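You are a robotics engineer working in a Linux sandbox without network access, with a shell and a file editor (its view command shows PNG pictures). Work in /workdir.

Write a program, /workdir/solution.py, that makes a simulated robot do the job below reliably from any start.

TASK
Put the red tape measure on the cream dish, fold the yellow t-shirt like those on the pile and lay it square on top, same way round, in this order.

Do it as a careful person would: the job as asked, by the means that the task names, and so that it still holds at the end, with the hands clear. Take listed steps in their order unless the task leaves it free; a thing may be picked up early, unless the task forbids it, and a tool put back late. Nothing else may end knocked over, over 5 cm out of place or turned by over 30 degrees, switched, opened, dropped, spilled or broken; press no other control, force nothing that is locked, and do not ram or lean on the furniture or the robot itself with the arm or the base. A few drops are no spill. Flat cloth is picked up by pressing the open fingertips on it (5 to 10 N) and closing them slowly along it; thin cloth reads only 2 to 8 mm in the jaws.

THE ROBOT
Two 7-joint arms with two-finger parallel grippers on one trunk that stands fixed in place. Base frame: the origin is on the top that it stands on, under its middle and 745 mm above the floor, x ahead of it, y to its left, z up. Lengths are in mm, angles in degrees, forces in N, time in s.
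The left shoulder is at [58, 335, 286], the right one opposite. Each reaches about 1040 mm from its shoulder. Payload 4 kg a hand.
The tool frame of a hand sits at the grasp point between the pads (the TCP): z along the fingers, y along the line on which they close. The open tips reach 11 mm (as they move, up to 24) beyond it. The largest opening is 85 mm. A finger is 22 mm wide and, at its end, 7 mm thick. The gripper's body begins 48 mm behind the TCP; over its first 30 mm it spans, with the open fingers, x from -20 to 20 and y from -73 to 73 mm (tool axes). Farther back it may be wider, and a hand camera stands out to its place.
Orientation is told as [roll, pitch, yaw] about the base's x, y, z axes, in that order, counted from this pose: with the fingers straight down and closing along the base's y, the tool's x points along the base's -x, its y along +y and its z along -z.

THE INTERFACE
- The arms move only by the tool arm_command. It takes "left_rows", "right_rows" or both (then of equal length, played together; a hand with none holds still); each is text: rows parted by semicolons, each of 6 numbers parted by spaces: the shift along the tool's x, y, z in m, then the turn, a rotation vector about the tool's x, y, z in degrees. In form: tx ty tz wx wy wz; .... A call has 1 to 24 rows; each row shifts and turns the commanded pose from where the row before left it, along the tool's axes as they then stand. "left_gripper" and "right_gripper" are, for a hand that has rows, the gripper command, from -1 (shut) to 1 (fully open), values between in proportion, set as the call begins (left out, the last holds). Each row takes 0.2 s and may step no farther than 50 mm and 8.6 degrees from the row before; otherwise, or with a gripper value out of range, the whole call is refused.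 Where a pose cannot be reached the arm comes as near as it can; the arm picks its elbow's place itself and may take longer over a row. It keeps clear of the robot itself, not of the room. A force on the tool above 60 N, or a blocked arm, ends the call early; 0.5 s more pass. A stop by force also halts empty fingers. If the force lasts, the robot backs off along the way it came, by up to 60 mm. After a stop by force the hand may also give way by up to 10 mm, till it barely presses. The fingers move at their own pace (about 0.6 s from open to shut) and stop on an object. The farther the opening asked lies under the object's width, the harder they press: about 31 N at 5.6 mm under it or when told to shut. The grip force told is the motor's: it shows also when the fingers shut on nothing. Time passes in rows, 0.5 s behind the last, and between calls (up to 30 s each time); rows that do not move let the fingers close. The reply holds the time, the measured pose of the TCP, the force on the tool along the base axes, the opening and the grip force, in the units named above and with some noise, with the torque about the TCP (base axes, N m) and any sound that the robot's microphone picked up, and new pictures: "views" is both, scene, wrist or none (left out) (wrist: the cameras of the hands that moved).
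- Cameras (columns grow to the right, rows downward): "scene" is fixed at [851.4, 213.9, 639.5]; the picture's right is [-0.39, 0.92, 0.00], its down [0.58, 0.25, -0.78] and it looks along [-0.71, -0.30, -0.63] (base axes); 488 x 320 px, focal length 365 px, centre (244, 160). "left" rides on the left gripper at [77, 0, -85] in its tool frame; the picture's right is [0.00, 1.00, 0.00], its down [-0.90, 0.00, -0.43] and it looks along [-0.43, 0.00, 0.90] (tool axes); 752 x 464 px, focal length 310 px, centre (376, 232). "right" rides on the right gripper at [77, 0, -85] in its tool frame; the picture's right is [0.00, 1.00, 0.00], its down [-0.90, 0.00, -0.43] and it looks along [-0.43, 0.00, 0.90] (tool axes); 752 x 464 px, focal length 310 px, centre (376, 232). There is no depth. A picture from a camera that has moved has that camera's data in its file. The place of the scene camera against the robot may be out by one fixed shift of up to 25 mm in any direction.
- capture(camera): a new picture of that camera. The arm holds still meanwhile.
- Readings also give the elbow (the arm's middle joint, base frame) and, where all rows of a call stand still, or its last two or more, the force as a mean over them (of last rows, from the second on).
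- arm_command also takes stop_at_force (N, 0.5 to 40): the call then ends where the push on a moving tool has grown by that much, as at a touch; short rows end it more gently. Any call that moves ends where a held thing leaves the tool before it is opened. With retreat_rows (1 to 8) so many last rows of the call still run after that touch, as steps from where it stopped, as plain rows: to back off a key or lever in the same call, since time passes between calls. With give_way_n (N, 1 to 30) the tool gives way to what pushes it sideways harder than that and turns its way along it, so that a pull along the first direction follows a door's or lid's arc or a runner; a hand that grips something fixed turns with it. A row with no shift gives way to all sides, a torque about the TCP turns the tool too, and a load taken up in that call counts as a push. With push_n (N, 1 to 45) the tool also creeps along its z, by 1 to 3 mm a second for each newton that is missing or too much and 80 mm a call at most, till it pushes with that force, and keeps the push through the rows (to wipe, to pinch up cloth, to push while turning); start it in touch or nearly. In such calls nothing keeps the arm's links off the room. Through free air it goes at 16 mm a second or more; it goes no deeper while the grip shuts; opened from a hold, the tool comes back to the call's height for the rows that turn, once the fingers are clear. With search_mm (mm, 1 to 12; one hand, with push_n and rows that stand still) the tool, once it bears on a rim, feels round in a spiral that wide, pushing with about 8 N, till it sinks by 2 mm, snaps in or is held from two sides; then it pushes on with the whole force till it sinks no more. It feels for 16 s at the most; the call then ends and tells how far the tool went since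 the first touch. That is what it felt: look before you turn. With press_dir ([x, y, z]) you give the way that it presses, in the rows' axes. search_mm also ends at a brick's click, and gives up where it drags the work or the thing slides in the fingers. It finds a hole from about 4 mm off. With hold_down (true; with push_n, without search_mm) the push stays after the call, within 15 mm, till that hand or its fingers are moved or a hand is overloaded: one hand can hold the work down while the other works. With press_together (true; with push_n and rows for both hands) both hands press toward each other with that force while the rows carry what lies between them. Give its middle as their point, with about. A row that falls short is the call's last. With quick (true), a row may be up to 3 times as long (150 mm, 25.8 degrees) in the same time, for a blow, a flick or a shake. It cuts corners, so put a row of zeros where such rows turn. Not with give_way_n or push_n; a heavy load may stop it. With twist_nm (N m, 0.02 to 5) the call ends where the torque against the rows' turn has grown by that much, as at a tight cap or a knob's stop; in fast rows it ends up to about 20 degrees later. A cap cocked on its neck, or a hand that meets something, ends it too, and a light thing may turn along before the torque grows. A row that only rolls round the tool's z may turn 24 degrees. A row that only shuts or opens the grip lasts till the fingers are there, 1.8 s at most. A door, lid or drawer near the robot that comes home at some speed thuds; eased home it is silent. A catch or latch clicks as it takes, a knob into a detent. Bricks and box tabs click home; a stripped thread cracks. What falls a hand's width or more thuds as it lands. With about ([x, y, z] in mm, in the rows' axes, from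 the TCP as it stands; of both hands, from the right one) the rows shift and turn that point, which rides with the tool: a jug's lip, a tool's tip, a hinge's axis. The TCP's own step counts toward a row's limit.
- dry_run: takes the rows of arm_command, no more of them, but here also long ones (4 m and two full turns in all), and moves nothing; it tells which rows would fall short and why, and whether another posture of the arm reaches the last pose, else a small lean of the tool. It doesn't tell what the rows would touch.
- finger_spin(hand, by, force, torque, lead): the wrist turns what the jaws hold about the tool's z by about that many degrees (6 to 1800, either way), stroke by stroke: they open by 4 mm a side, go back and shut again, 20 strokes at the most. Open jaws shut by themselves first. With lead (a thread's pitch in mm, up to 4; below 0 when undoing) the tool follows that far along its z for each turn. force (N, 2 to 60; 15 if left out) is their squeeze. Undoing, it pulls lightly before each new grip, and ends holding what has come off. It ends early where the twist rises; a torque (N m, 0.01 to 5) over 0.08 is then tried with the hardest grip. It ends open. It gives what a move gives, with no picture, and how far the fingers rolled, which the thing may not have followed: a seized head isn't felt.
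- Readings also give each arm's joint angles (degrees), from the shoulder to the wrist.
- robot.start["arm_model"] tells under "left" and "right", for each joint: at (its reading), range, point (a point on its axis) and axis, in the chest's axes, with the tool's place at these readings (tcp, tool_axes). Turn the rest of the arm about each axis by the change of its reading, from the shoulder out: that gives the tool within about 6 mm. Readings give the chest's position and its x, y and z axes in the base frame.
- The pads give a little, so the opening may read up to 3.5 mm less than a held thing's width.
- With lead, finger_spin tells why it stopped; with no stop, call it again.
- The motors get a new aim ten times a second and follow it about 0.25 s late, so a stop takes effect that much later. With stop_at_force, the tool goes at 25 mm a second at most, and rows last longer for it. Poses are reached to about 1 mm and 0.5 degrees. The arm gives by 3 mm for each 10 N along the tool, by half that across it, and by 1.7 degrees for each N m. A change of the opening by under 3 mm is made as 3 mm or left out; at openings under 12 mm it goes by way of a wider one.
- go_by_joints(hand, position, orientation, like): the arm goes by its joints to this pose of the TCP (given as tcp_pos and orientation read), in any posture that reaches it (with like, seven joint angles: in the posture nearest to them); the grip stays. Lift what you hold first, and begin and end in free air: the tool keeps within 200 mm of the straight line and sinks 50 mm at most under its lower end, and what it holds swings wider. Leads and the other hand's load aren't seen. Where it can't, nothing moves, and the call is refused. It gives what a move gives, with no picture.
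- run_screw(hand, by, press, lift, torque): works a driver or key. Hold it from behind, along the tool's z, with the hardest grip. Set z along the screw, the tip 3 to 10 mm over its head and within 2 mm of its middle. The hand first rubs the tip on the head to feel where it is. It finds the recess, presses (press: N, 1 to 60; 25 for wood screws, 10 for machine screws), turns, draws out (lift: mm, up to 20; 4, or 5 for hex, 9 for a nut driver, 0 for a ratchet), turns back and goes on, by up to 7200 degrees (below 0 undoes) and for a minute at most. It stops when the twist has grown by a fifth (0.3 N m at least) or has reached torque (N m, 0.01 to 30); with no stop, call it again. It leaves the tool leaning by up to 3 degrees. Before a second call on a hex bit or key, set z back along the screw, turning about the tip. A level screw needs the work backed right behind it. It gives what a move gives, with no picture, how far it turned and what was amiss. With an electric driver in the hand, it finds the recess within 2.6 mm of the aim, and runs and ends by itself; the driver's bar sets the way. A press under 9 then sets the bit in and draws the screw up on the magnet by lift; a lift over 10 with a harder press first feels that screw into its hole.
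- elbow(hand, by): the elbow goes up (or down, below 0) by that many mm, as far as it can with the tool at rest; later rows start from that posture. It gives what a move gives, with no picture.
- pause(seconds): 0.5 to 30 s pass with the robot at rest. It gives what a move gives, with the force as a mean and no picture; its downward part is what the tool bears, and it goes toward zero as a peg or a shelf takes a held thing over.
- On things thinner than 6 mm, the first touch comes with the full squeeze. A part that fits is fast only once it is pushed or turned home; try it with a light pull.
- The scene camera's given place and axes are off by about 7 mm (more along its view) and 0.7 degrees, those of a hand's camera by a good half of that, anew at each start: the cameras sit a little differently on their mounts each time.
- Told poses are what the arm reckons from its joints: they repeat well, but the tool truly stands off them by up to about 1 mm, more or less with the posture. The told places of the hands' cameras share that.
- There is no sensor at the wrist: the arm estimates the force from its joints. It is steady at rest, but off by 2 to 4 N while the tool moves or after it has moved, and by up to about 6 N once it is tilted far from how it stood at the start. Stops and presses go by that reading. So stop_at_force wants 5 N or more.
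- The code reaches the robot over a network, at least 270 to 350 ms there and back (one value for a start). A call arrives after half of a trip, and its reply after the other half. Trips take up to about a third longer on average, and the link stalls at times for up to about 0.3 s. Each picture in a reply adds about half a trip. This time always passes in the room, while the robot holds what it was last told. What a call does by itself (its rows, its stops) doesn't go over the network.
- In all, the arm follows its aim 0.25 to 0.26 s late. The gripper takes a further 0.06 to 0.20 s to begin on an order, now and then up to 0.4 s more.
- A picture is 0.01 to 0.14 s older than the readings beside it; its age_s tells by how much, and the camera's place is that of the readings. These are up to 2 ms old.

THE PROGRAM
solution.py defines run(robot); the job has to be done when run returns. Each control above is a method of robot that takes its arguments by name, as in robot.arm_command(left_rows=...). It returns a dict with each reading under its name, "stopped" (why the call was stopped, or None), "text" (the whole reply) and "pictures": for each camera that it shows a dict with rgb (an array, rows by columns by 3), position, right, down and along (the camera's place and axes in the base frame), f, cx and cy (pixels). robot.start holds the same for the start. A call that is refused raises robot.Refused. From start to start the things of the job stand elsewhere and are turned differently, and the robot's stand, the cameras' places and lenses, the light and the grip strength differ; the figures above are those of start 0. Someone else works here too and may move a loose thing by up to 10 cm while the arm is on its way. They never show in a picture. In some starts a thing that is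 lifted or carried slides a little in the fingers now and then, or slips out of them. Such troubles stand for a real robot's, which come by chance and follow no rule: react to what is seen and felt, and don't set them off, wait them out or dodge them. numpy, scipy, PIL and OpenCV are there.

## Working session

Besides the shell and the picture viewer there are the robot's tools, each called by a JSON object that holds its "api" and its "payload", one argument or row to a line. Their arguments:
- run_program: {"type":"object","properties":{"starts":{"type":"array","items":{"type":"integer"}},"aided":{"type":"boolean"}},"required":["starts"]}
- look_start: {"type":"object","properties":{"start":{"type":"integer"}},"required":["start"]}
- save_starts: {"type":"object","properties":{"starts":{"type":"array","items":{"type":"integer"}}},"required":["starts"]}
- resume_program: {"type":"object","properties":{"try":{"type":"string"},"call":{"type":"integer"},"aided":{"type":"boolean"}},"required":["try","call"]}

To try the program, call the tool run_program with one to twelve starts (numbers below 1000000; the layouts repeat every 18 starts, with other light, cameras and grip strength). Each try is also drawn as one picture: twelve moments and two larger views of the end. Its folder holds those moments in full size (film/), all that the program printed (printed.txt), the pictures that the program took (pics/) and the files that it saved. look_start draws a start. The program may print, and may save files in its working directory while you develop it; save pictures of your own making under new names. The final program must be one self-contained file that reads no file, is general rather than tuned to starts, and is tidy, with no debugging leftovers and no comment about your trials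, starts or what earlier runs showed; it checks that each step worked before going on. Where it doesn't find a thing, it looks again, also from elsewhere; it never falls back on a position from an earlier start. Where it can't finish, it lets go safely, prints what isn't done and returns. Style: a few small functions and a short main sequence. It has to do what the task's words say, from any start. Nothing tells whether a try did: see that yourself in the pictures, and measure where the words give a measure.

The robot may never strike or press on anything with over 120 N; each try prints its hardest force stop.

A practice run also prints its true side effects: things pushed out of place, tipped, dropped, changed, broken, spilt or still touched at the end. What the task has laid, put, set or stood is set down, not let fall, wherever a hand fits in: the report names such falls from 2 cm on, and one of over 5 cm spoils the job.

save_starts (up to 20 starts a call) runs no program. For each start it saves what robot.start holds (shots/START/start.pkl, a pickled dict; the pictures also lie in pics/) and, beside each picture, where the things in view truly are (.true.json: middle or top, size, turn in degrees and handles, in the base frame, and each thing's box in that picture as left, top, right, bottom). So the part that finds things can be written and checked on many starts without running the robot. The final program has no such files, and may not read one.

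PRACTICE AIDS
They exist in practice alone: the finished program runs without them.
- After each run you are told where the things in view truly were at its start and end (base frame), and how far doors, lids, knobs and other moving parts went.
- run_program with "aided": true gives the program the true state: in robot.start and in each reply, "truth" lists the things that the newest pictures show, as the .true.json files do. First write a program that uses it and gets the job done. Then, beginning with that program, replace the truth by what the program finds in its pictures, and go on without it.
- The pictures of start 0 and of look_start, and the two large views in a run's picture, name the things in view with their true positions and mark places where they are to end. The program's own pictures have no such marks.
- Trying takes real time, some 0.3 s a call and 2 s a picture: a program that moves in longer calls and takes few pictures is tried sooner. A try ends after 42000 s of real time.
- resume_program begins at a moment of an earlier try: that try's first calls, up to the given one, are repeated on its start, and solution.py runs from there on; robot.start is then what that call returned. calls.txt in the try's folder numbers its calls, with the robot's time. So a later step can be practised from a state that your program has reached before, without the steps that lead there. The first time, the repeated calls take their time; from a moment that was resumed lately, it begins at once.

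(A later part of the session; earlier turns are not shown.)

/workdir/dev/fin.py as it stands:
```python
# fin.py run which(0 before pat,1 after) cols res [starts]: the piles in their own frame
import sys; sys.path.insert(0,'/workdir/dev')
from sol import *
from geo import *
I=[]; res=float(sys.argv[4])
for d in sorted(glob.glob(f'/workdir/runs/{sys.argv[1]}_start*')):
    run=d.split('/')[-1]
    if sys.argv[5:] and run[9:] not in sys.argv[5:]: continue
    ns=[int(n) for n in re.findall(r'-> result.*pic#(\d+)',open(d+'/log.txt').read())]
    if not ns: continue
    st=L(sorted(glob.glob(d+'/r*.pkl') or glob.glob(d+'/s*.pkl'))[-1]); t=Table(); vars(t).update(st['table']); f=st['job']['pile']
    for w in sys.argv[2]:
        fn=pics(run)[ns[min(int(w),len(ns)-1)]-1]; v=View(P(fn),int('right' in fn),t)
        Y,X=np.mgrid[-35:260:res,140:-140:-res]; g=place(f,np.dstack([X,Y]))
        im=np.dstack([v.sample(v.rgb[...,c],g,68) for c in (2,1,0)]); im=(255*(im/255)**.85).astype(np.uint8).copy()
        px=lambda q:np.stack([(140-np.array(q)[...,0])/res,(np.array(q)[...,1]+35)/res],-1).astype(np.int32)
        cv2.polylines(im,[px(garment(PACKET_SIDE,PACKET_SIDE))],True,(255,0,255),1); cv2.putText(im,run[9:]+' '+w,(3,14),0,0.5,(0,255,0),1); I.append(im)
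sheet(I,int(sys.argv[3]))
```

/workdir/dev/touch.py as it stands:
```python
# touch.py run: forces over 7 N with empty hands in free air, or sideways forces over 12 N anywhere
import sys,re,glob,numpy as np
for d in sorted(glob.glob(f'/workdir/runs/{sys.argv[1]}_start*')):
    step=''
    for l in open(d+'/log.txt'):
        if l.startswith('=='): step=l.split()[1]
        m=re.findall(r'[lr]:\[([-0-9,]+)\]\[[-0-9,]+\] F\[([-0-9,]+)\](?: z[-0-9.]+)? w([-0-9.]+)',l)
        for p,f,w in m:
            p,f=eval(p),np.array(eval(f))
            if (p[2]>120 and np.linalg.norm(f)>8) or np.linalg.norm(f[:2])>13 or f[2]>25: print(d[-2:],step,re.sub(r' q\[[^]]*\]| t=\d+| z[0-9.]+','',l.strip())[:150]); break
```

{"api": "run_program", "payload": {
  "starts": [54,56,58,62,63,64,65,66,69,70,86,114],
  "aided": true
}}

```text
start 54: the program ran to its end; ended at 536 s after 225 calls; force stops 0; side effects: none; picture: runs/038_start54/film.png
truly, at the start (base frame, mm): red tape measure middle [476.0, 21.0, 5.0], turned -172.0 degrees; cream dish middle [348.0, 204.0, 7.0], turned 157.0 degrees; yellow t-shirt middle [255.0, -157.0, 20.0], its own corners (two of the hem, then the upper outer ends) [[254.0, -138.0, -4.0], [213.0, -191.0, -4.0], [188.0, -225.0, 0.0], [299.0, -69.0, -4.0]], the middle of its top edge [148.0, -200.0, -4.0], 24% lying open; folded yellow t-shirt middle [689.0, 294.0, 43.0]; folded yellow t-shirt middle [685.0, 299.0, 24.0]; folded yellow t-shirt middle [685.0, 291.0, 4.0]
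truly, at the end (base frame, mm): red tape measure middle [350.0, 203.0, 10.0], turned -176.0 degrees; cream dish middle [351.0, 204.0, 7.0], turned 151.0 degrees; yellow t-shirt middle [682.0, 306.0, 61.0], its own corners (two of the hem, then the upper outer ends) [[582.0, 337.0, 58.0], [628.0, 366.0, 53.0], [639.0, 295.0, 72.0], [702.0, 349.0, 57.0]], the middle of its top edge [613.0, 368.0, 57.0], 22% lying open; shallow palm tray middle [447.0, 675.0, 17.0], turned 41.0 degrees; folded yellow t-shirt middle [689.0, 295.0, 37.0]

start 56: the program ran to its end; ended at 535 s after 235 calls; force stops 0; side effects: none; picture: runs/038_start56/film.png
truly, at the start (base frame, mm): red tape measure middle [329.0, 73.0, 2.0], turned 110.0 degrees; cream dish middle [439.0, 384.0, 4.0], turned 151.0 degrees; yellow t-shirt middle [206.0, -153.0, 17.0], its own corners (two of the hem, then the upper outer ends) [[203.0, -134.0, -7.0], [170.0, -193.0, -7.0], [150.0, -230.0, -3.0], [236.0, -59.0, -7.0]], the middle of its top edge [107.0, -212.0, -7.0], 24% lying open; folded yellow t-shirt middle [628.0, 214.0, 40.0]; folded yellow t-shirt middle [624.0, 219.0, 21.0]; folded yellow t-shirt middle [624.0, 210.0, 1.0]; shallow palm tray middle [455.0, 630.0, 14.0], turned 35.0 degrees
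truly, at the end (base frame, mm): red tape measure middle [440.0, 388.0, 7.0], turned 111.0 degrees; cream dish middle [440.0, 385.0, 4.0], turned 151.0 degrees; yellow t-shirt middle [620.0, 224.0, 53.0], its own corners (two of the hem, then the upper outer ends) [[521.0, 278.0, 56.0], [578.0, 314.0, 56.0], [577.0, 205.0, 53.0], [638.0, 271.0, 48.0]], the middle of its top edge [556.0, 295.0, 52.0], 26% lying open; shallow palm tray middle [455.0, 630.0, 14.0], turned 35.0 degrees; folded yellow t-shirt middle [627.0, 215.0, 33.0]; folded yellow t-shirt middle [624.0, 220.0, 16.0]

start 58: the program ran to its end; ended at 534 s after 235 calls; force stops 0; side effects: none; picture: runs/038_start58/film.png
truly, at the start (base frame, mm): red tape measure middle [351.0, 433.0, 7.0], turned -95.0 degrees; cream dish middle [312.0, 270.0, 8.0], turned 74.0 degrees; yellow t-shirt middle [143.0, -129.0, 22.0], its own corners (two of the hem, then the upper outer ends) [[138.0, -111.0, -2.0], [111.0, -172.0, -2.0], [95.0, -211.0, 2.0], [163.0, -32.0, -2.0]], the middle of its top edge [50.0, -197.0, -2.0], 24% lying open; folded yellow t-shirt middle [606.0, 319.0, 45.0]; folded yellow t-shirt middle [600.0, 322.0, 26.0]; folded yellow t-shirt middle [604.0, 314.0, 6.0]; shallow palm tray middle [301.0, 655.0, 19.0], turned 47.0 degrees
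truly, at the end (base frame, mm): red tape measure middle [320.0, 272.0, 12.0], turned -101.0 degrees; cream dish middle [317.0, 274.0, 8.0], turned 71.0 degrees; yellow t-shirt middle [584.0, 322.0, 64.0], its own corners (two of the hem, then the upper outer ends) [[479.0, 319.0, 62.0], [522.0, 378.0, 51.0], [541.0, 275.0, 59.0], [616.0, 330.0, 57.0]], the middle of its top edge [486.0, 366.0, 66.0], 24% lying open; folded yellow t-shirt middle [605.0, 319.0, 40.0]; folded yellow t-shirt middle [600.0, 322.0, 23.0]; folded yellow t-shirt middle [604.0, 314.0, 6.0]; shallow palm tray middle [301.0, 655.0, 19.0], turned 47.0 degrees

start 62: the program ran to its end; ended at 507 s after 225 calls; force stops 0; side effects: none; picture: runs/038_start62/film.png
truly, at the start (base frame, mm): red tape measure middle [540.0, 144.0, 6.0], turned -147.0 degrees; cream dish middle [327.0, 413.0, 8.0], turned -58.0 degrees; yellow t-shirt middle [210.0, -1.0, 22.0], its own corners (two of the hem, then the upper outer ends) [[202.0, 16.0, -2.0], [188.0, -49.0, -2.0], [180.0, -91.0, 2.0], [210.0, 98.0, -3.0]], the middle of its top edge [134.0, -86.0, -2.0], 24% lying open; folded yellow t-shirt middle [636.0, 299.0, 45.0]; folded yellow t-shirt middle [632.0, 304.0, 25.0]; folded yellow t-shirt middle [633.0, 296.0, 6.0]; shallow palm tray middle [394.0, 726.0, 19.0], turned 42.0 degrees
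truly, at the end (base frame, mm): red tape measure middle [326.0, 411.0, 11.0], turned -147.0 degrees; cream dish middle [327.0, 413.0, 8.0], turned -58.0 degrees; yellow t-shirt middle [622.0, 307.0, 64.0], its own corners (two of the hem, then the upper outer ends) [[540.0, 349.0, 56.0], [579.0, 371.0, 57.0], [573.0, 289.0, 55.0], [646.0, 332.0, 60.0]], the middle of its top edge [569.0, 368.0, 76.0], 21% lying open; folded yellow t-shirt middle [635.0, 300.0, 39.0]

start 63: the program ran to its end; ended at 614 s after 262 calls; force stops 0; side effects: none; picture: runs/038_start63/film.png
truly, at the start (base frame, mm): red tape measure middle [401.0, 179.0, 10.0], turned 53.0 degrees; cream dish middle [253.0, 258.0, 11.0], turned -130.0 degrees; yellow t-shirt middle [257.0, -137.0, 25.0], its own corners (two of the hem, then the upper outer ends) [[247.0, -121.0, 1.0], [239.0, -187.0, 1.0], [235.0, -229.0, 5.0], [248.0, -39.0, 1.0]], the middle of its top edge [188.0, -229.0, 1.0], 24% lying open; folded yellow t-shirt middle [530.0, 435.0, 48.0]; folded yellow t-shirt middle [525.0, 439.0, 29.0]; folded yellow t-shirt middle [528.0, 431.0, 9.0]
truly, at the end (base frame, mm): red tape measure middle [259.0, 261.0, 15.0], turned 53.0 degrees; cream dish middle [253.0, 258.0, 11.0], turned -130.0 degrees; yellow t-shirt middle [525.0, 444.0, 62.0], its own corners (two of the hem, then the upper outer ends) [[416.0, 454.0, 68.0], [449.0, 526.0, 72.0], [497.0, 407.0, 72.0], [548.0, 484.0, 60.0]], the middle of its top edge [447.0, 486.0, 67.0], 27% lying open; folded yellow t-shirt middle [531.0, 436.0, 41.0]; folded yellow t-shirt middle [526.0, 440.0, 24.0]; folded yellow t-shirt middle [528.0, 431.0, 8.0]

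start 64: the program ran to its end; ended at 701 s after 316 calls; force stops 0; side effects: none; picture: runs/038_start64/film.png
truly, at the start (base frame, mm): red tape measure middle [226.0, 211.0, 9.0], turned 126.0 degrees; cream dish middle [38.0, 201.0, 11.0], turned -81.0 degrees; yellow t-shirt middle [223.0, -185.0, 25.0], its own corners (two of the hem, then the upper outer ends) [[204.0, -182.0, 0.0], [249.0, -231.0, 1.0], [278.0, -262.0, 5.0], [142.0, -127.0, 0.0]], the middle of its top edge [248.0, -297.0, 1.0], 24% lying open; folded yellow t-shirt middle [283.0, 410.0, 48.0]; folded yellow t-shirt middle [277.0, 411.0, 28.0]; folded yellow t-shirt middle [283.0, 405.0, 9.0]
truly, at the end (base frame, mm): red tape measure middle [40.0, 204.0, 14.0], turned 125.0 degrees; cream dish middle [38.0, 201.0, 11.0], turned -81.0 degrees; yellow t-shirt middle [271.0, 421.0, 67.0], its own corners (two of the hem, then the upper outer ends) [[189.0, 385.0, 65.0], [180.0, 442.0, 74.0], [293.0, 394.0, 90.0], [253.0, 461.0, 50.0]], the middle of its top edge [215.0, 410.0, 77.0], 22% lying open; folded yellow t-shirt middle [282.0, 411.0, 41.0]; folded yellow t-shirt middle [277.0, 411.0, 24.0]; folded yellow t-shirt middle [283.0, 405.0, 7.0]

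start 65: the program ran to its end; ended at 563 s after 236 calls; force stops 0; side effects: none; picture: runs/038_start65/film.png
truly, at the start (base frame, mm): red tape measure middle [388.0, -2.0, 3.0], turned -95.0 degrees; cream dish middle [330.0, 186.0, 4.0], turned 43.0 degrees; yellow t-shirt middle [182.0, -80.0, 18.0], its own corners (two of the hem, then the upper outer ends) [[169.0, -65.0, -6.0], [170.0, -132.0, -6.0], [171.0, -174.0, -2.0], [161.0, 17.0, -7.0]], the middle of its top edge [125.0, -180.0, -6.0], 24% lying open; folded yellow t-shirt middle [587.0, 361.0, 41.0]; folded yellow t-shirt middle [583.0, 365.0, 21.0]; folded yellow t-shirt middle [585.0, 357.0, 2.0]
truly, at the end (base frame, mm): red tape measure middle [332.0, 187.0, 8.0], turned -92.0 degrees; cream dish middle [330.0, 189.0, 4.0], turned 47.0 degrees; yellow t-shirt middle [566.0, 369.0, 55.0], its own corners (two of the hem, then the upper outer ends) [[462.0, 393.0, 52.0], [506.0, 431.0, 53.0], [528.0, 318.0, 47.0], [583.0, 406.0, 53.0]], the middle of its top edge [485.0, 426.0, 61.0], 25% lying open; folded yellow t-shirt middle [586.0, 362.0, 34.0]; folded yellow t-shirt middle [582.0, 365.0, 17.0]; folded yellow t-shirt middle [585.0, 357.0, 0.0]; shallow palm tray middle [347.0, 658.0, 15.0], turned 47.0 degrees

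start 66: the program ran to its end; ended at 475 s after 206 calls; force stops 0; side effects: none; picture: runs/038_start66/film.png
truly, at the start (base frame, mm): red tape measure middle [340.0, 34.0, 7.0], turned -49.0 degrees; cream dish middle [219.0, 361.0, 8.0], turned -59.0 degrees; yellow t-shirt middle [241.0, -99.0, 22.0], its own corners (two of the hem, then the upper outer ends) [[235.0, -81.0, -2.0], [212.0, -144.0, -2.0], [198.0, -184.0, 2.0], [256.0, -1.0, -3.0]], the middle of its top edge [153.0, -173.0, -2.0], 24% lying open; folded yellow t-shirt middle [601.0, 249.0, 45.0]; folded yellow t-shirt middle [597.0, 253.0, 25.0]; folded yellow t-shirt middle [599.0, 245.0, 6.0]
truly, at the end (base frame, mm): red tape measure middle [220.0, 357.0, 12.0], turned -48.0 degrees; cream dish middle [219.0, 362.0, 8.0], turned -59.0 degrees; yellow t-shirt middle [587.0, 255.0, 63.0], its own corners (two of the hem, then the upper outer ends) [[485.0, 256.0, 55.0], [563.0, 352.0, 52.0], [545.0, 240.0, 64.0], [579.0, 302.0, 54.0]], the middle of its top edge [522.0, 313.0, 53.0], 23% lying open; folded yellow t-shirt middle [601.0, 250.0, 39.0]; shallow palm tray middle [367.0, 653.0, 19.0], turned 45.0 degrees; folded yellow t-shirt middle [597.0, 254.0, 22.0]; folded yellow t-shirt middle [599.0, 245.0, 5.0]

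start 69: the program ran to its end; ended at 529 s after 234 calls; force stops 0; side effects: none; picture: runs/038_start69/film.png
truly, at the start (base frame, mm): red tape measure middle [295.0, 275.0, 1.0], turned -143.0 degrees; cream dish middle [311.0, 460.0, 2.0], turned 123.0 degrees; yellow t-shirt middle [130.0, -78.0, 16.0], its own corners (two of the hem, then the upper outer ends) [[123.0, -60.0, -8.0], [103.0, -124.0, -8.0], [91.0, -164.0, -4.0], [140.0, 21.0, -8.0]], the middle of its top edge [45.0, -155.0, -8.0], 24% lying open; shallow palm tray middle [425.0, 704.0, 13.0], turned 36.0 degrees; folded yellow t-shirt middle [668.0, 324.0, 39.0]; folded yellow t-shirt middle [665.0, 329.0, 20.0]
truly, at the end (base frame, mm): red tape measure middle [310.0, 455.0, 6.0], turned -146.0 degrees; cream dish middle [311.0, 460.0, 2.0], turned 123.0 degrees; yellow t-shirt middle [652.0, 322.0, 58.0], its own corners (two of the hem, then the upper outer ends) [[570.0, 378.0, 59.0], [635.0, 396.0, 43.0], [590.0, 309.0, 48.0], [688.0, 358.0, 61.0]], the middle of its top edge [601.0, 392.0, 49.0], 20% lying open; folded yellow t-shirt middle [668.0, 324.0, 34.0]; folded yellow t-shirt middle [665.0, 329.0, 17.0]; folded yellow t-shirt middle [665.0, 320.0, -1.0]; shallow palm tray middle [425.0, 704.0, 13.0], turned 36.0 degrees

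start 70: the program ran to its end; ended at 538 s after 242 calls; force stops 0; side effects: none; picture: runs/038_start70/film.png
truly, at the start (base frame, mm): red tape measure middle [385.0, 259.0, 5.0], turned 72.0 degrees; cream dish middle [330.0, 417.0, 7.0], turned -61.0 degrees; yellow t-shirt middle [137.0, -94.0, 21.0], its own corners (two of the hem, then the upper outer ends) [[127.0, -78.0, -3.0], [119.0, -144.0, -3.0], [114.0, -186.0, 1.0], [130.0, 5.0, -4.0]], the middle of its top edge [67.0, -185.0, -3.0], 24% lying open; shallow palm tray middle [389.0, 721.0, 18.0], turned 38.0 degrees; folded yellow t-shirt middle [613.0, 334.0, 44.0]; folded yellow t-shirt middle [610.0, 339.0, 24.0]
truly, at the end (base frame, mm): red tape measure middle [326.0, 422.0, 10.0], turned 68.0 degrees; cream dish middle [322.0, 423.0, 7.0], turned -58.0 degrees; yellow t-shirt middle [608.0, 334.0, 61.0], its own corners (two of the hem, then the upper outer ends) [[515.0, 382.0, 62.0], [580.0, 422.0, 61.0], [566.0, 342.0, 56.0], [630.0, 376.0, 62.0]], the middle of its top edge [551.0, 404.0, 64.0], 25% lying open; folded yellow t-shirt middle [614.0, 334.0, 38.0]; folded yellow t-shirt middle [610.0, 339.0, 21.0]; folded yellow t-shirt middle [610.0, 330.0, 4.0]

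start 86: the program ran to its end; ended at 506 s after 234 calls; force stops 0; side effects: none; picture: runs/038_start86/film.png
truly, at the start (base frame, mm): red tape measure middle [442.0, 143.0, 5.0], turned 94.0 degrees; cream dish middle [334.0, 482.0, 6.0], turned 128.0 degrees; yellow t-shirt middle [119.0, -135.0, 20.0], its own corners (two of the hem, then the upper outer ends) [[111.0, -118.0, -4.0], [98.0, -184.0, -4.0], [90.0, -225.0, 0.0], [119.0, -36.0, -4.0]], the middle of its top edge [43.0, -221.0, -4.0], 24% lying open; folded yellow t-shirt middle [565.0, 365.0, 43.0]; folded yellow t-shirt middle [561.0, 370.0, 24.0]; folded yellow t-shirt middle [562.0, 362.0, 4.0]
truly, at the end (base frame, mm): red tape measure middle [334.0, 489.0, 10.0], turned 95.0 degrees; cream dish middle [334.0, 482.0, 6.0], turned 128.0 degrees; yellow t-shirt middle [263.0, 192.0, 3.0], its own corners (two of the hem, then the upper outer ends) [[156.0, 17.0, 6.0], [84.0, 111.0, 19.0], [369.0, 266.0, 7.0], [290.0, 305.0, 11.0]], the middle of its top edge [399.0, 329.0, -4.0], 50% lying open

start 114: the program ran to its end; ended at 504 s after 215 calls; force stops 0; side effects: none; picture: runs/038_start114/film.png
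truly, at the start (base frame, mm): red tape measure middle [431.0, 170.0, 7.0], turned -95.0 degrees; cream dish middle [391.0, 440.0, 8.0], turned 99.0 degrees; yellow t-shirt middle [258.0, -141.0, 22.0], its own corners (two of the hem, then the upper outer ends) [[256.0, -123.0, -2.0], [221.0, -179.0, -2.0], [199.0, -215.0, 2.0], [293.0, -49.0, -2.0]], the middle of its top edge [156.0, -195.0, -2.0], 24% lying open; folded yellow t-shirt middle [732.0, 282.0, 45.0]
truly, at the end (base frame, mm): red tape measure middle [390.0, 439.0, 12.0], turned -98.0 degrees; cream dish middle [391.0, 440.0, 8.0], turned 99.0 degrees; yellow t-shirt middle [709.0, 312.0, 58.0], its own corners (two of the hem, then the upper outer ends) [[640.0, 397.0, 31.0], [689.0, 424.0, 47.0], [652.0, 278.0, 60.0], [760.0, 325.0, 53.0]], the middle of its top edge [660.0, 389.0, 54.0], 22% lying open; shallow palm tray middle [528.0, 661.0, 19.0], turned 37.0 degrees
```

```bash
cd /workdir/dev; cat > res.sh <<'E'
for d in /workdir/runs/$1_start*; do echo "${d##*start} $(grep -E '^(!!|Set|CRASH|STOPPED|Not done|-> (shift|result|square))' $d/log.txt | sed -E 's/ pic#[0-9]+//; s/-> //; s/, /,/g; s/result box \S+/|/' | cut -c1-120 | tr '\n' ' ')"; done
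E
bash res.sh 038; python3 touch.py 038; python3 fin.py 038 01 8 1.4
```

```text
114 !! [((14,18,0),(40,16,0.5),(62,6,1),(66,100,1))] shift [0,-26] | neck [6,-6] own [[24,-30],[-34,-15],[65,83],[-48,88]] top 124 under [0,0] | neck [10,-18] own [[24,-37],[-31,-36],[68,76],[-47,84]] top 98 under [0,-1] square False | neck [10,-21] own [[24,-37],[-32,-37],[70,73],[-47,83]] top 97 under [0,-1] square False Not done: the t-shirt does not lie folded and square on the pile. 
54 !! [((14,18,0),(40,16,0.5),(62,6,1),(66,100,1))] shift [0,-26] | neck [-3,10] own [[42,4],[-15,18],[31,82],[-49,83]] top 108 under [-1,1] | neck [-2,2] own [[42,1],[-11,14],[33,71],[-50,79]] top 99 under [-1,-1] square True 
56 !! [((16,20,0),(50,20,0),(78,14,0),(82,100,0))] shift [9,-12] | neck [-2,-1] own [[35,-11],[-32,6],[41,81],[-48,76]] top 102 under [0,0] | neck [-4,-1] own [[33,-12],[-32,1],[41,80],[-47,74]] top 90 under [-1,-1] square False | neck [-3,-1] own [[34,-12],[-32,0],[42,80],[-47,72]] top 87 under [0,-1] square False Not done: the t-shirt does not lie folded and square on the pile. 
58 !! [((14,18,0),(40,16,0.5),(62,6,1),(66,100,1))] shift [4,-23] | neck [-3,-15] own [[43,-9],[-26,11],[62,65],[-14,114]] top 114 under [0,0] | neck [-4,-20] own [[42,-9],[-27,10],[62,63],[-15,114]] top 101 under [0,0] square False | neck [-4,-21] own [[43,-11],[-28,8],[62,62],[-15,113]] top 99 under [0,-1] square False Not done: the t-shirt does not lie folded and square on the pile. 
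62 !! [((16,20,0),(50,20,0),(78,14,0),(82,100,0))] shift [6,-18] | neck [-7,15] own [[27,7],[-18,21],[48,74],[-33,97]] top 116 under [0,0] | neck [-7,13] own [[27,5],[-16,19],[48,70],[-33,94]] top 102 under [0,-1] square True 
63 !! [((14,20,0),(45,45,0),(60,100,0))] shift [0,-10] | neck [3,20] own [[46,6],[-29,3],[43,99],[-49,100]] top 113 under [-1,1] | neck [0,14] own [[44,2],[-35,-6],[41,96],[-51,100]] top 94 under [-1,0] square False | neck [0,12] own [[43,2],[-35,-7],[41,95],[-51,99]] top 93 under [-1,0] square False Not done: the t-shirt does not lie folded and square on the pile. 
64 !! [((14,20,0),(45,45,0),(60,100,0))] Setback: the tape measure was missed shift [0,-15] | neck [1,46] own [[28,13],[-32,2],[17,127],[-49,79]] top 116 under [0,0] | neck [1,42] own [[27,14],[-30,4],[16,119],[-51,77]] top 105 under [-1,0] square False | neck [1,40] own [[27,14],[-30,4],[15,118],[-51,76]] top 105 under [-1,-1] square False Not done: the t-shirt does not lie folded and square on the pile. 
65 !! [((14,18,0),(40,16,0.5),(62,6,1),(66,100,1))] shift [3,-19] | neck [-10,19] own [[30,-14],[-26,7],[65,82],[-39,88]] top 111 under [0,0] | neck [-10,-10] own [[29,-16],[-24,4],[65,79],[-39,85]] top 98 under [0,-1] square False | neck [-10,-12] own [[30,-16],[-24,4],[65,77],[-39,84]] top 96 under [0,-1] square False Not done: the t-shirt does not lie folded and square on the pile. 
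66 !! [((16,20,0),(50,20,0),(78,14,0),(82,100,0))] shift [1,-18] | neck [-12,11] own [[54,8],[-71,31],[34,73],[-34,67]] top 103 under [-1,1] | neck [-14,8] own [[54,7],[-69,23],[36,66],[-35,63]] top 101 under [-1,-1] square True 
69 !! [((14,20,0),(45,45,0),(60,100,0))] shift [6,-15] | neck [-1,19] own [[34,-1],[-26,36],[59,68],[-38,102]] top 104 under [1,1] | neck [0,12] own [[32,1],[-27,33],[65,65],[-40,97]] top 100 under [0,0] square True 
70 !! [((14,18,0),(40,16,0.5),(62,6,1),(66,100,1))] shift [-3,-16] | neck [3,8] own [[42,6],[-32,18],[29,70],[-40,84]] top 98 under [1,1] | neck [0,12] own [[42,6],[-34,17],[28,70],[-43,85]] top 92 under [-1,1] square True 
86 !! [((14,18,0),(40,16,0.5),(62,6,1),(66,100,1))] Setback: an arm fell short Setback: an arm fell short Setback: an arm fell short STOPPED BY HOOK 
```

View /workdir/dev/v.png

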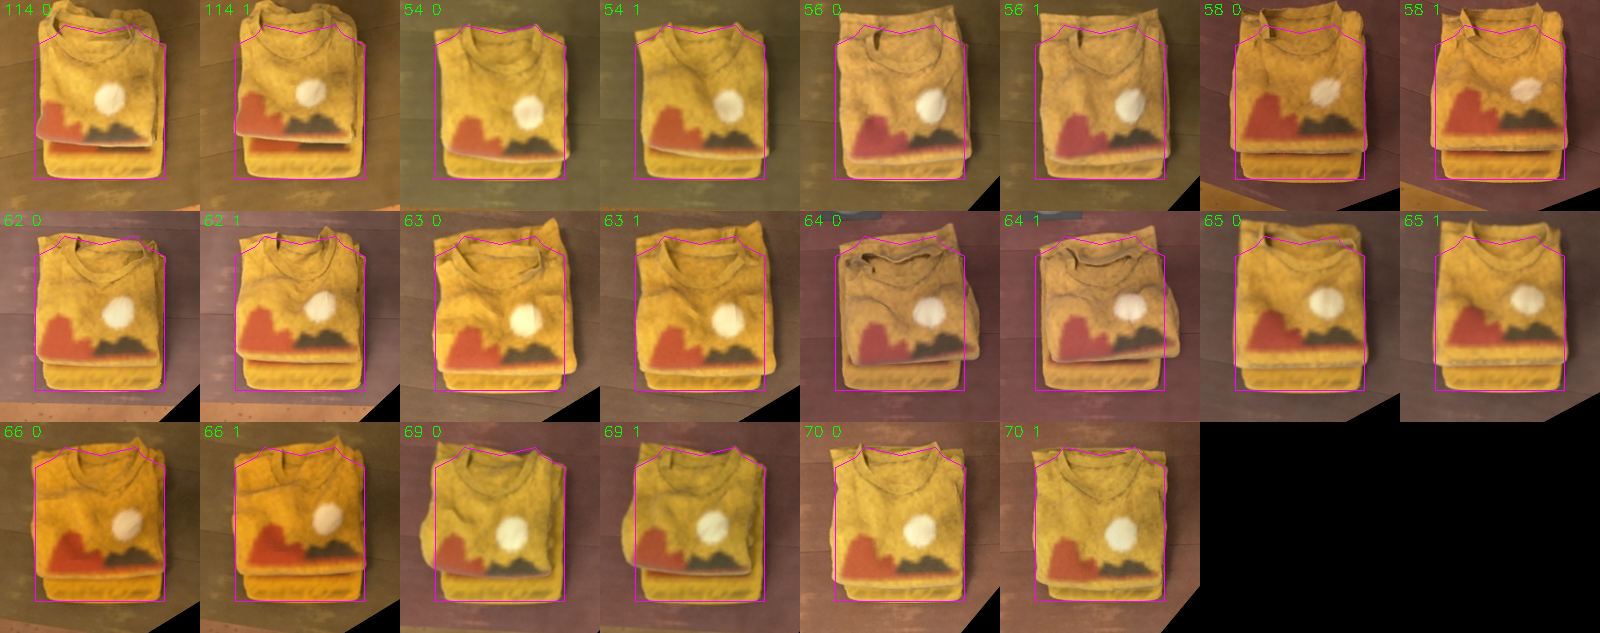

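```bash
cd /workdir/dev && python3 t11.py 038 | sed -E 's/\[\(\(.*\)\)\]//; s/strip hem pinch \S+//'; grep -h "result" /workdir/runs/037_start{36,37,38,39,40,45,49}/log.txt | sed -E 's/-> result box \S+//; s/ pic.*//' | awk 'NR%2==0'; R=150 python3 ex.py 6 1.1 $(for s in 114 54 56 58 62 63 64 65 66 69 70; do f=$(ls /workdir/runs/038_start$s/e*.pkl | tail -1); f=${f##*/}; echo 038_$s:${f%.pkl}; done)
```

```text
14  pulled [1,-1] relS [[73,43],[-73,43]]  | rel [[72,55],[-73,54]] pinch [[73,38],[-71,38]] hem [[-21,22],[29,26]] neck [-8,16] turn 0
54  pulled [7,63] relS [[74,118],[-74,117]]  | rel [[75,64],[-72,65]] pinch [[72,38],[-72,38]] hem [[-40,28],[19,36]] neck [5,13] turn 1
56  pulled [16,63] relS [[84,131],[-63,131]]  | rel [[80,67],[-66,73]] pinch [[74,37],[-70,37]] hem [[-32,39],[46,38]] neck [15,10] turn 2
58  pulled [8,61] relS [[78,119],[-69,121]]  | rel [[74,60],[-73,68]] pinch [[71,38],[-73,37]] hem [[-46,38],[35,53]] neck [1,3] turn 2
62  pulled [13,66] relS [[80,145],[-66,145]]  | rel [[73,67],[-73,72]] pinch [[72,38],[-72,38]] hem [[-31,37],[25,43]] neck [6,8] turn 2
63  pulled [-1,0] relS [[73,57],[-73,59]]  | rel [[76,67],[-70,67]] pinch [[73,38],[-78,37]] hem [[-38,33],[36,37]] neck [-3,12] turn -1
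64  pulled [2,45] relS [[68,108],[-77,109]]  | rel [[70,68],[-75,70]] pinch [[68,38],[-84,36]] hem [[-33,36],[39,42]] neck [4,11] turn 0
65  pulled [-1,67] relS [[77,124],[-70,124]]  | rel [[74,65],[-73,72]] pinch [[72,37],[-73,37]] hem [[-34,38],[29,39]] neck [7,10] turn 2
66  pulled [3,64] relS [[75,125],[-72,125]]  | rel [[72,64],[-75,70]] pinch [[70,38],[-75,37]] hem [[-53,35],[75,58]] neck [8,10] turn 2
69  pulled [2,63] relS [[80,148],[-65,148]]  | rel [[71,69],[-74,73]] pinch [[73,38],[-68,38]] hem [[-39,33],[36,62]] neck [-1,11] turn 2
70  pulled [-7,44] relS [[69,148],[-78,147]]  | rel [[72,66],[-75,72]] pinch [[72,40],[-72,39]] hem [[-41,37],[36,45]] neck [1,12] turn 3
 neck [-9, 11] own [[35,13],[-19,27],[32,91],[-40,97]] top 88
 neck [-4, 10] own [[55,25],[-32,32],[26,141],[-52,79]] top 94
 neck [8, -12] own [[10,7],[-37,32],[60,70],[-41,97]] top 86
 neck [0, 17] own [[47,36],[-27,39],[73,95],[-38,98]] top 88
 neck [10, 22] own [[31,51],[-44,67],[30,70],[-28,134]] top 90
 neck [-9, 2] own [[34,17],[-52,36],[41,97],[-38,84]] top 90
 neck [9, 14] own [[41,43],[-35,60],[36,69],[-50,90]] top 82
```

View /workdir/dev/v.png

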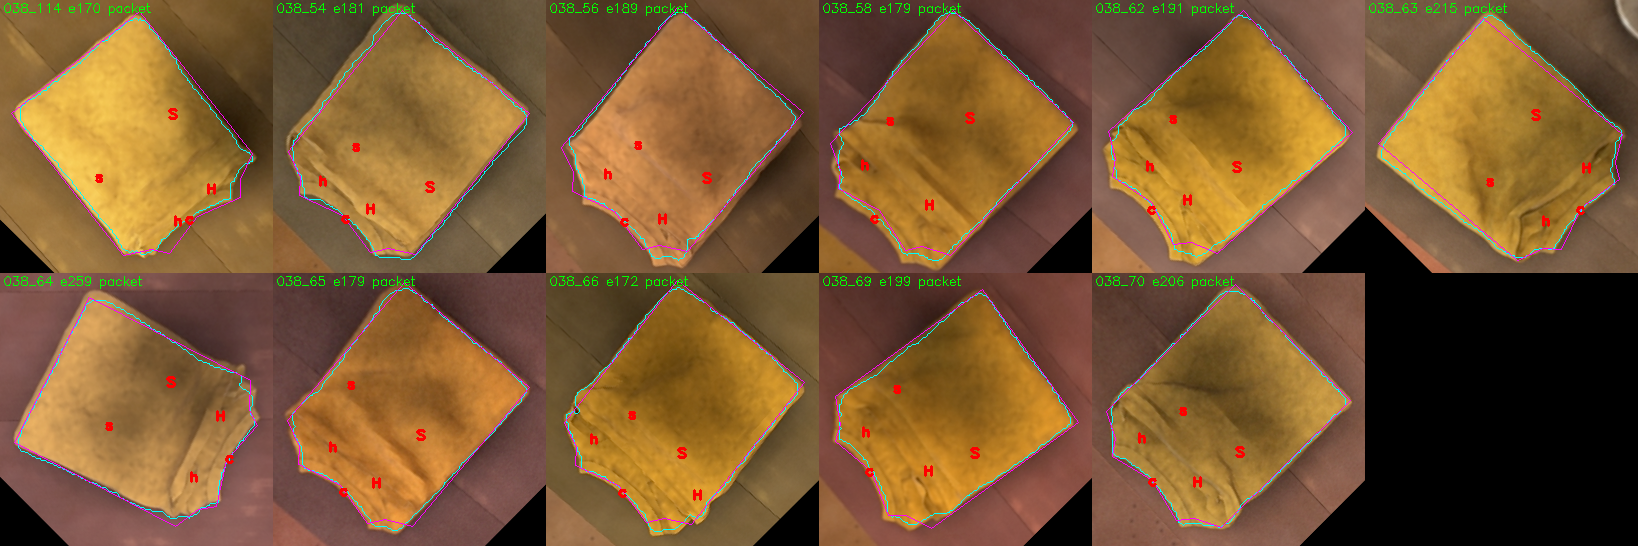

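```bash
cd /workdir/dev && ls /workdir/runs/038_start56/film | tr '\n' ' '; python3 -c "
import cv2,glob
for f in sorted(glob.glob('/workdir/runs/038_start56/film/*'))[-3:]+['/workdir/runs/038_start56/film.png']: print(f,cv2.imread(f).shape)"; grep -E "^(==|->|Set|!!)" /workdir/runs/038_start86/log.txt | cut -c1-150 | tail -22 | head -12; grep -B1 -A0 "Setback" /workdir/runs/038_start86/log.txt | head -2 | cut -c1-400
```

```text
00_0s.png 01_26s.png 02_53s.png 03_86s.png 04_114s.png 05_147s.png 06_187s.png 07_233s.png 08_297s.png 09_390s.png 10_478s.png 11_535s.png /workdir/runs/038_start56/film/09_390s.png (400, 640, 3)
/workdir/runs/038_start56/film/10_478s.png (400, 640, 3)
/workdir/runs/038_start56/film/11_535s.png (400, 640, 3)
/workdir/runs/038_start56/film.png (1000, 1280, 3)
-> shirt flat [518, 157, 222] agree 0.90 hem 12.1 area 105 open 0.75 pic#33 [[-151,382],[129,434],[202,82],[-91,126]]
== make_room call 120 t=287 real=1296
== fold_side call 120 t=287 real=1297
-> shirt minus open [522, 154, 224] agree 1.00 hem 17.2 area 70 open 0.53 pic#37 [[-135,382],[78,395],[-46,97],[-79,126]]
== make_room call 139 t=325 real=1485
-> shirt minus open [418, 341, 226] agree 0.99 hem 14.9 area 107 open 0.71 pic#42 [[-153,384],[83,392],[-42,92],[-244,112]]
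== make_room call 160 t=367 real=1696
== fold_side call 160 t=367 real=1696
-> shirt strip [407, 351, 229] agree 1.00 hem 18.2 area 74 open 0.5 pic#46 [[-31,416],[78,395],[-28,89],[57,112]]
== make_room call 178 t=403 real=1861
== fold_in_half call 178 t=403 real=1861
Setback: an arm fell short
  184 t=416  l:[73,83,28][-2,-6,139] F[0,2,1] w44.4 q[65,35,-25,-78] r:[190,-6,22][-4,-18,139] F[1,1,7] w43.9 q[34,40,-25,-79]  NOTE left hand out of reach, approached as far as the arm can: row 8 (row 8: the arm would meet the robot's body; short by 6.0 mm and 1.0 degrees)
Setback: an arm fell short
```

View /workdir/runs/038_start56/film.png

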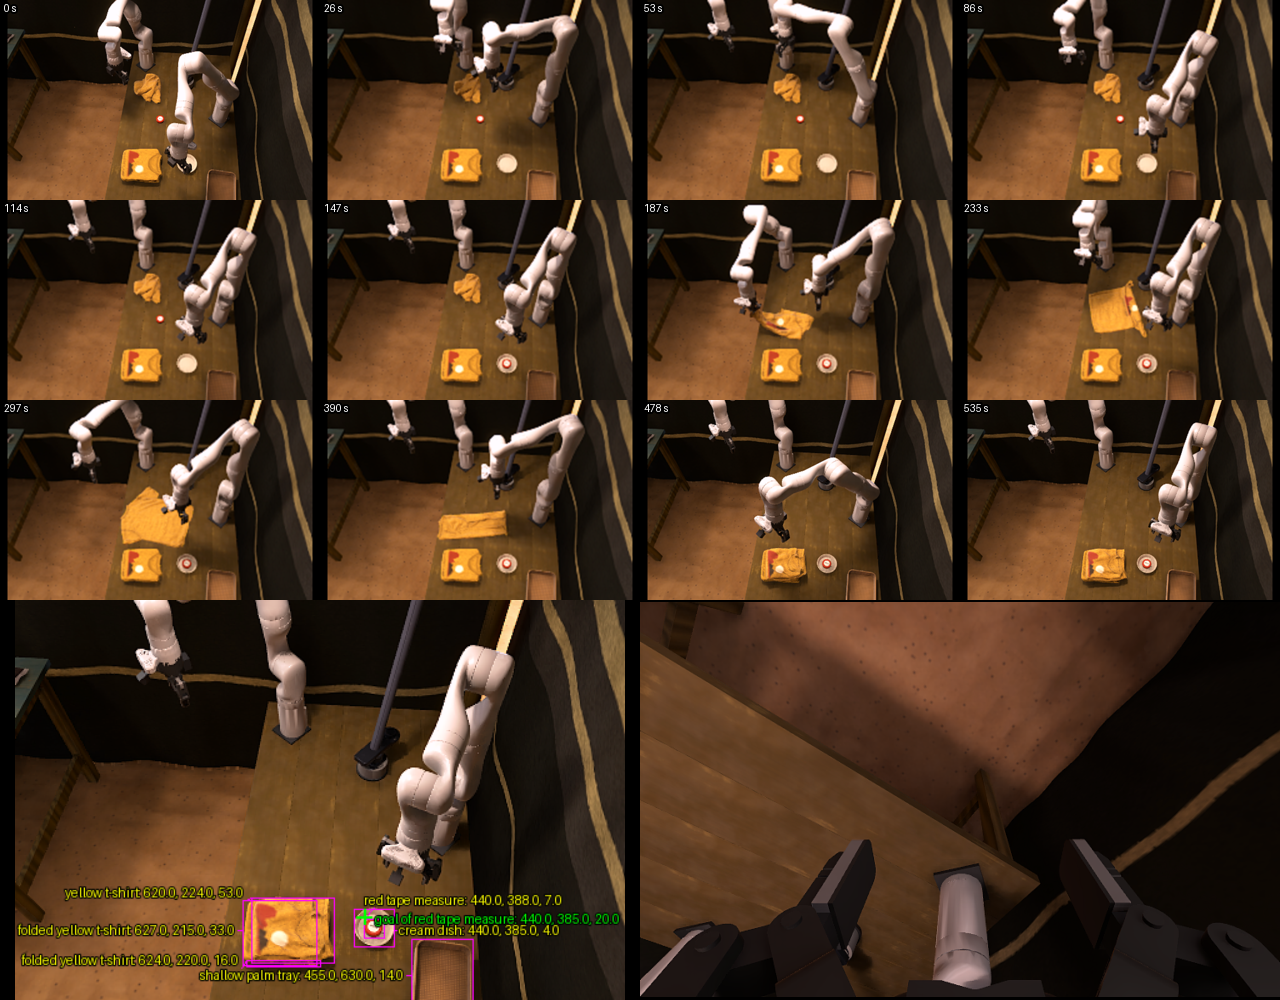

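```bash
cd /workdir/dev
cat > st.sh <<'E'
# st.sh 'stage regex' nth run_start... -> ex.py args
p=$1; n=$2; shift; shift; for r in "$@"; do awk -v p="^-> shirt ($p)" -v k=$n -v r=$r '/^  [0-9]+ /{c=$1} $0~p{if(++i==k){print r":e"c; exit}}' /workdir/runs/${r/_/_start}/log.txt; done
E
R=320 python3 ex.py 5 2.0 $(bash st.sh flat 1 037_45 037_46 038_63 038_64 038_86 038_114 038_56 038_58 038_69 038_70) $(bash st.sh strip 1 037_45 037_46 038_63 038_64 038_86); grep -h "site flat" /workdir/runs/038_start86/log.txt | tail -1;  awk '/== lay_flat/{f=1} /-> shirt/{f=0} f' /workdir/runs/038_start86/log.txt | sed -E 's/ q\[[^]]*\]//g' | grep -v pic | tail -9 | head -5
```

```text
-> site flat_need [521, 151, 222] 10.5
  110 t=259  l:[535,110,20][5,0,79] F[0,2,10] z20.3 w2.4 r:[347,-92,20][-5,0,-163] F[-1,1,8] z20.2 w2.9 push_n 
  111 t=265  l:[463,290,441][0,0,102] F[-1,0,2] w2.4 r:[515,18,439][18,6,-77] F[1,0,0] w2.4 
  112 t=267  l:[476,296,434][0,-1,131] F[-2,2,1] w2.4 r:[651,85,430][28,-5,-50] F[0,2,-2] w2.4 
  113 t=272  l:[131,-11,23][0,0,132] F[0,2,3] w2.4 r:[319,-224,23][0,8,-48] F[0,2,-2] w2.4 
  114 t=274  l:[132,-11,24][0,0,132] F[0,2,2] w27.6 r:[319,-224,23][0,8,-48] F[0,1,-1] w27.6 
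```

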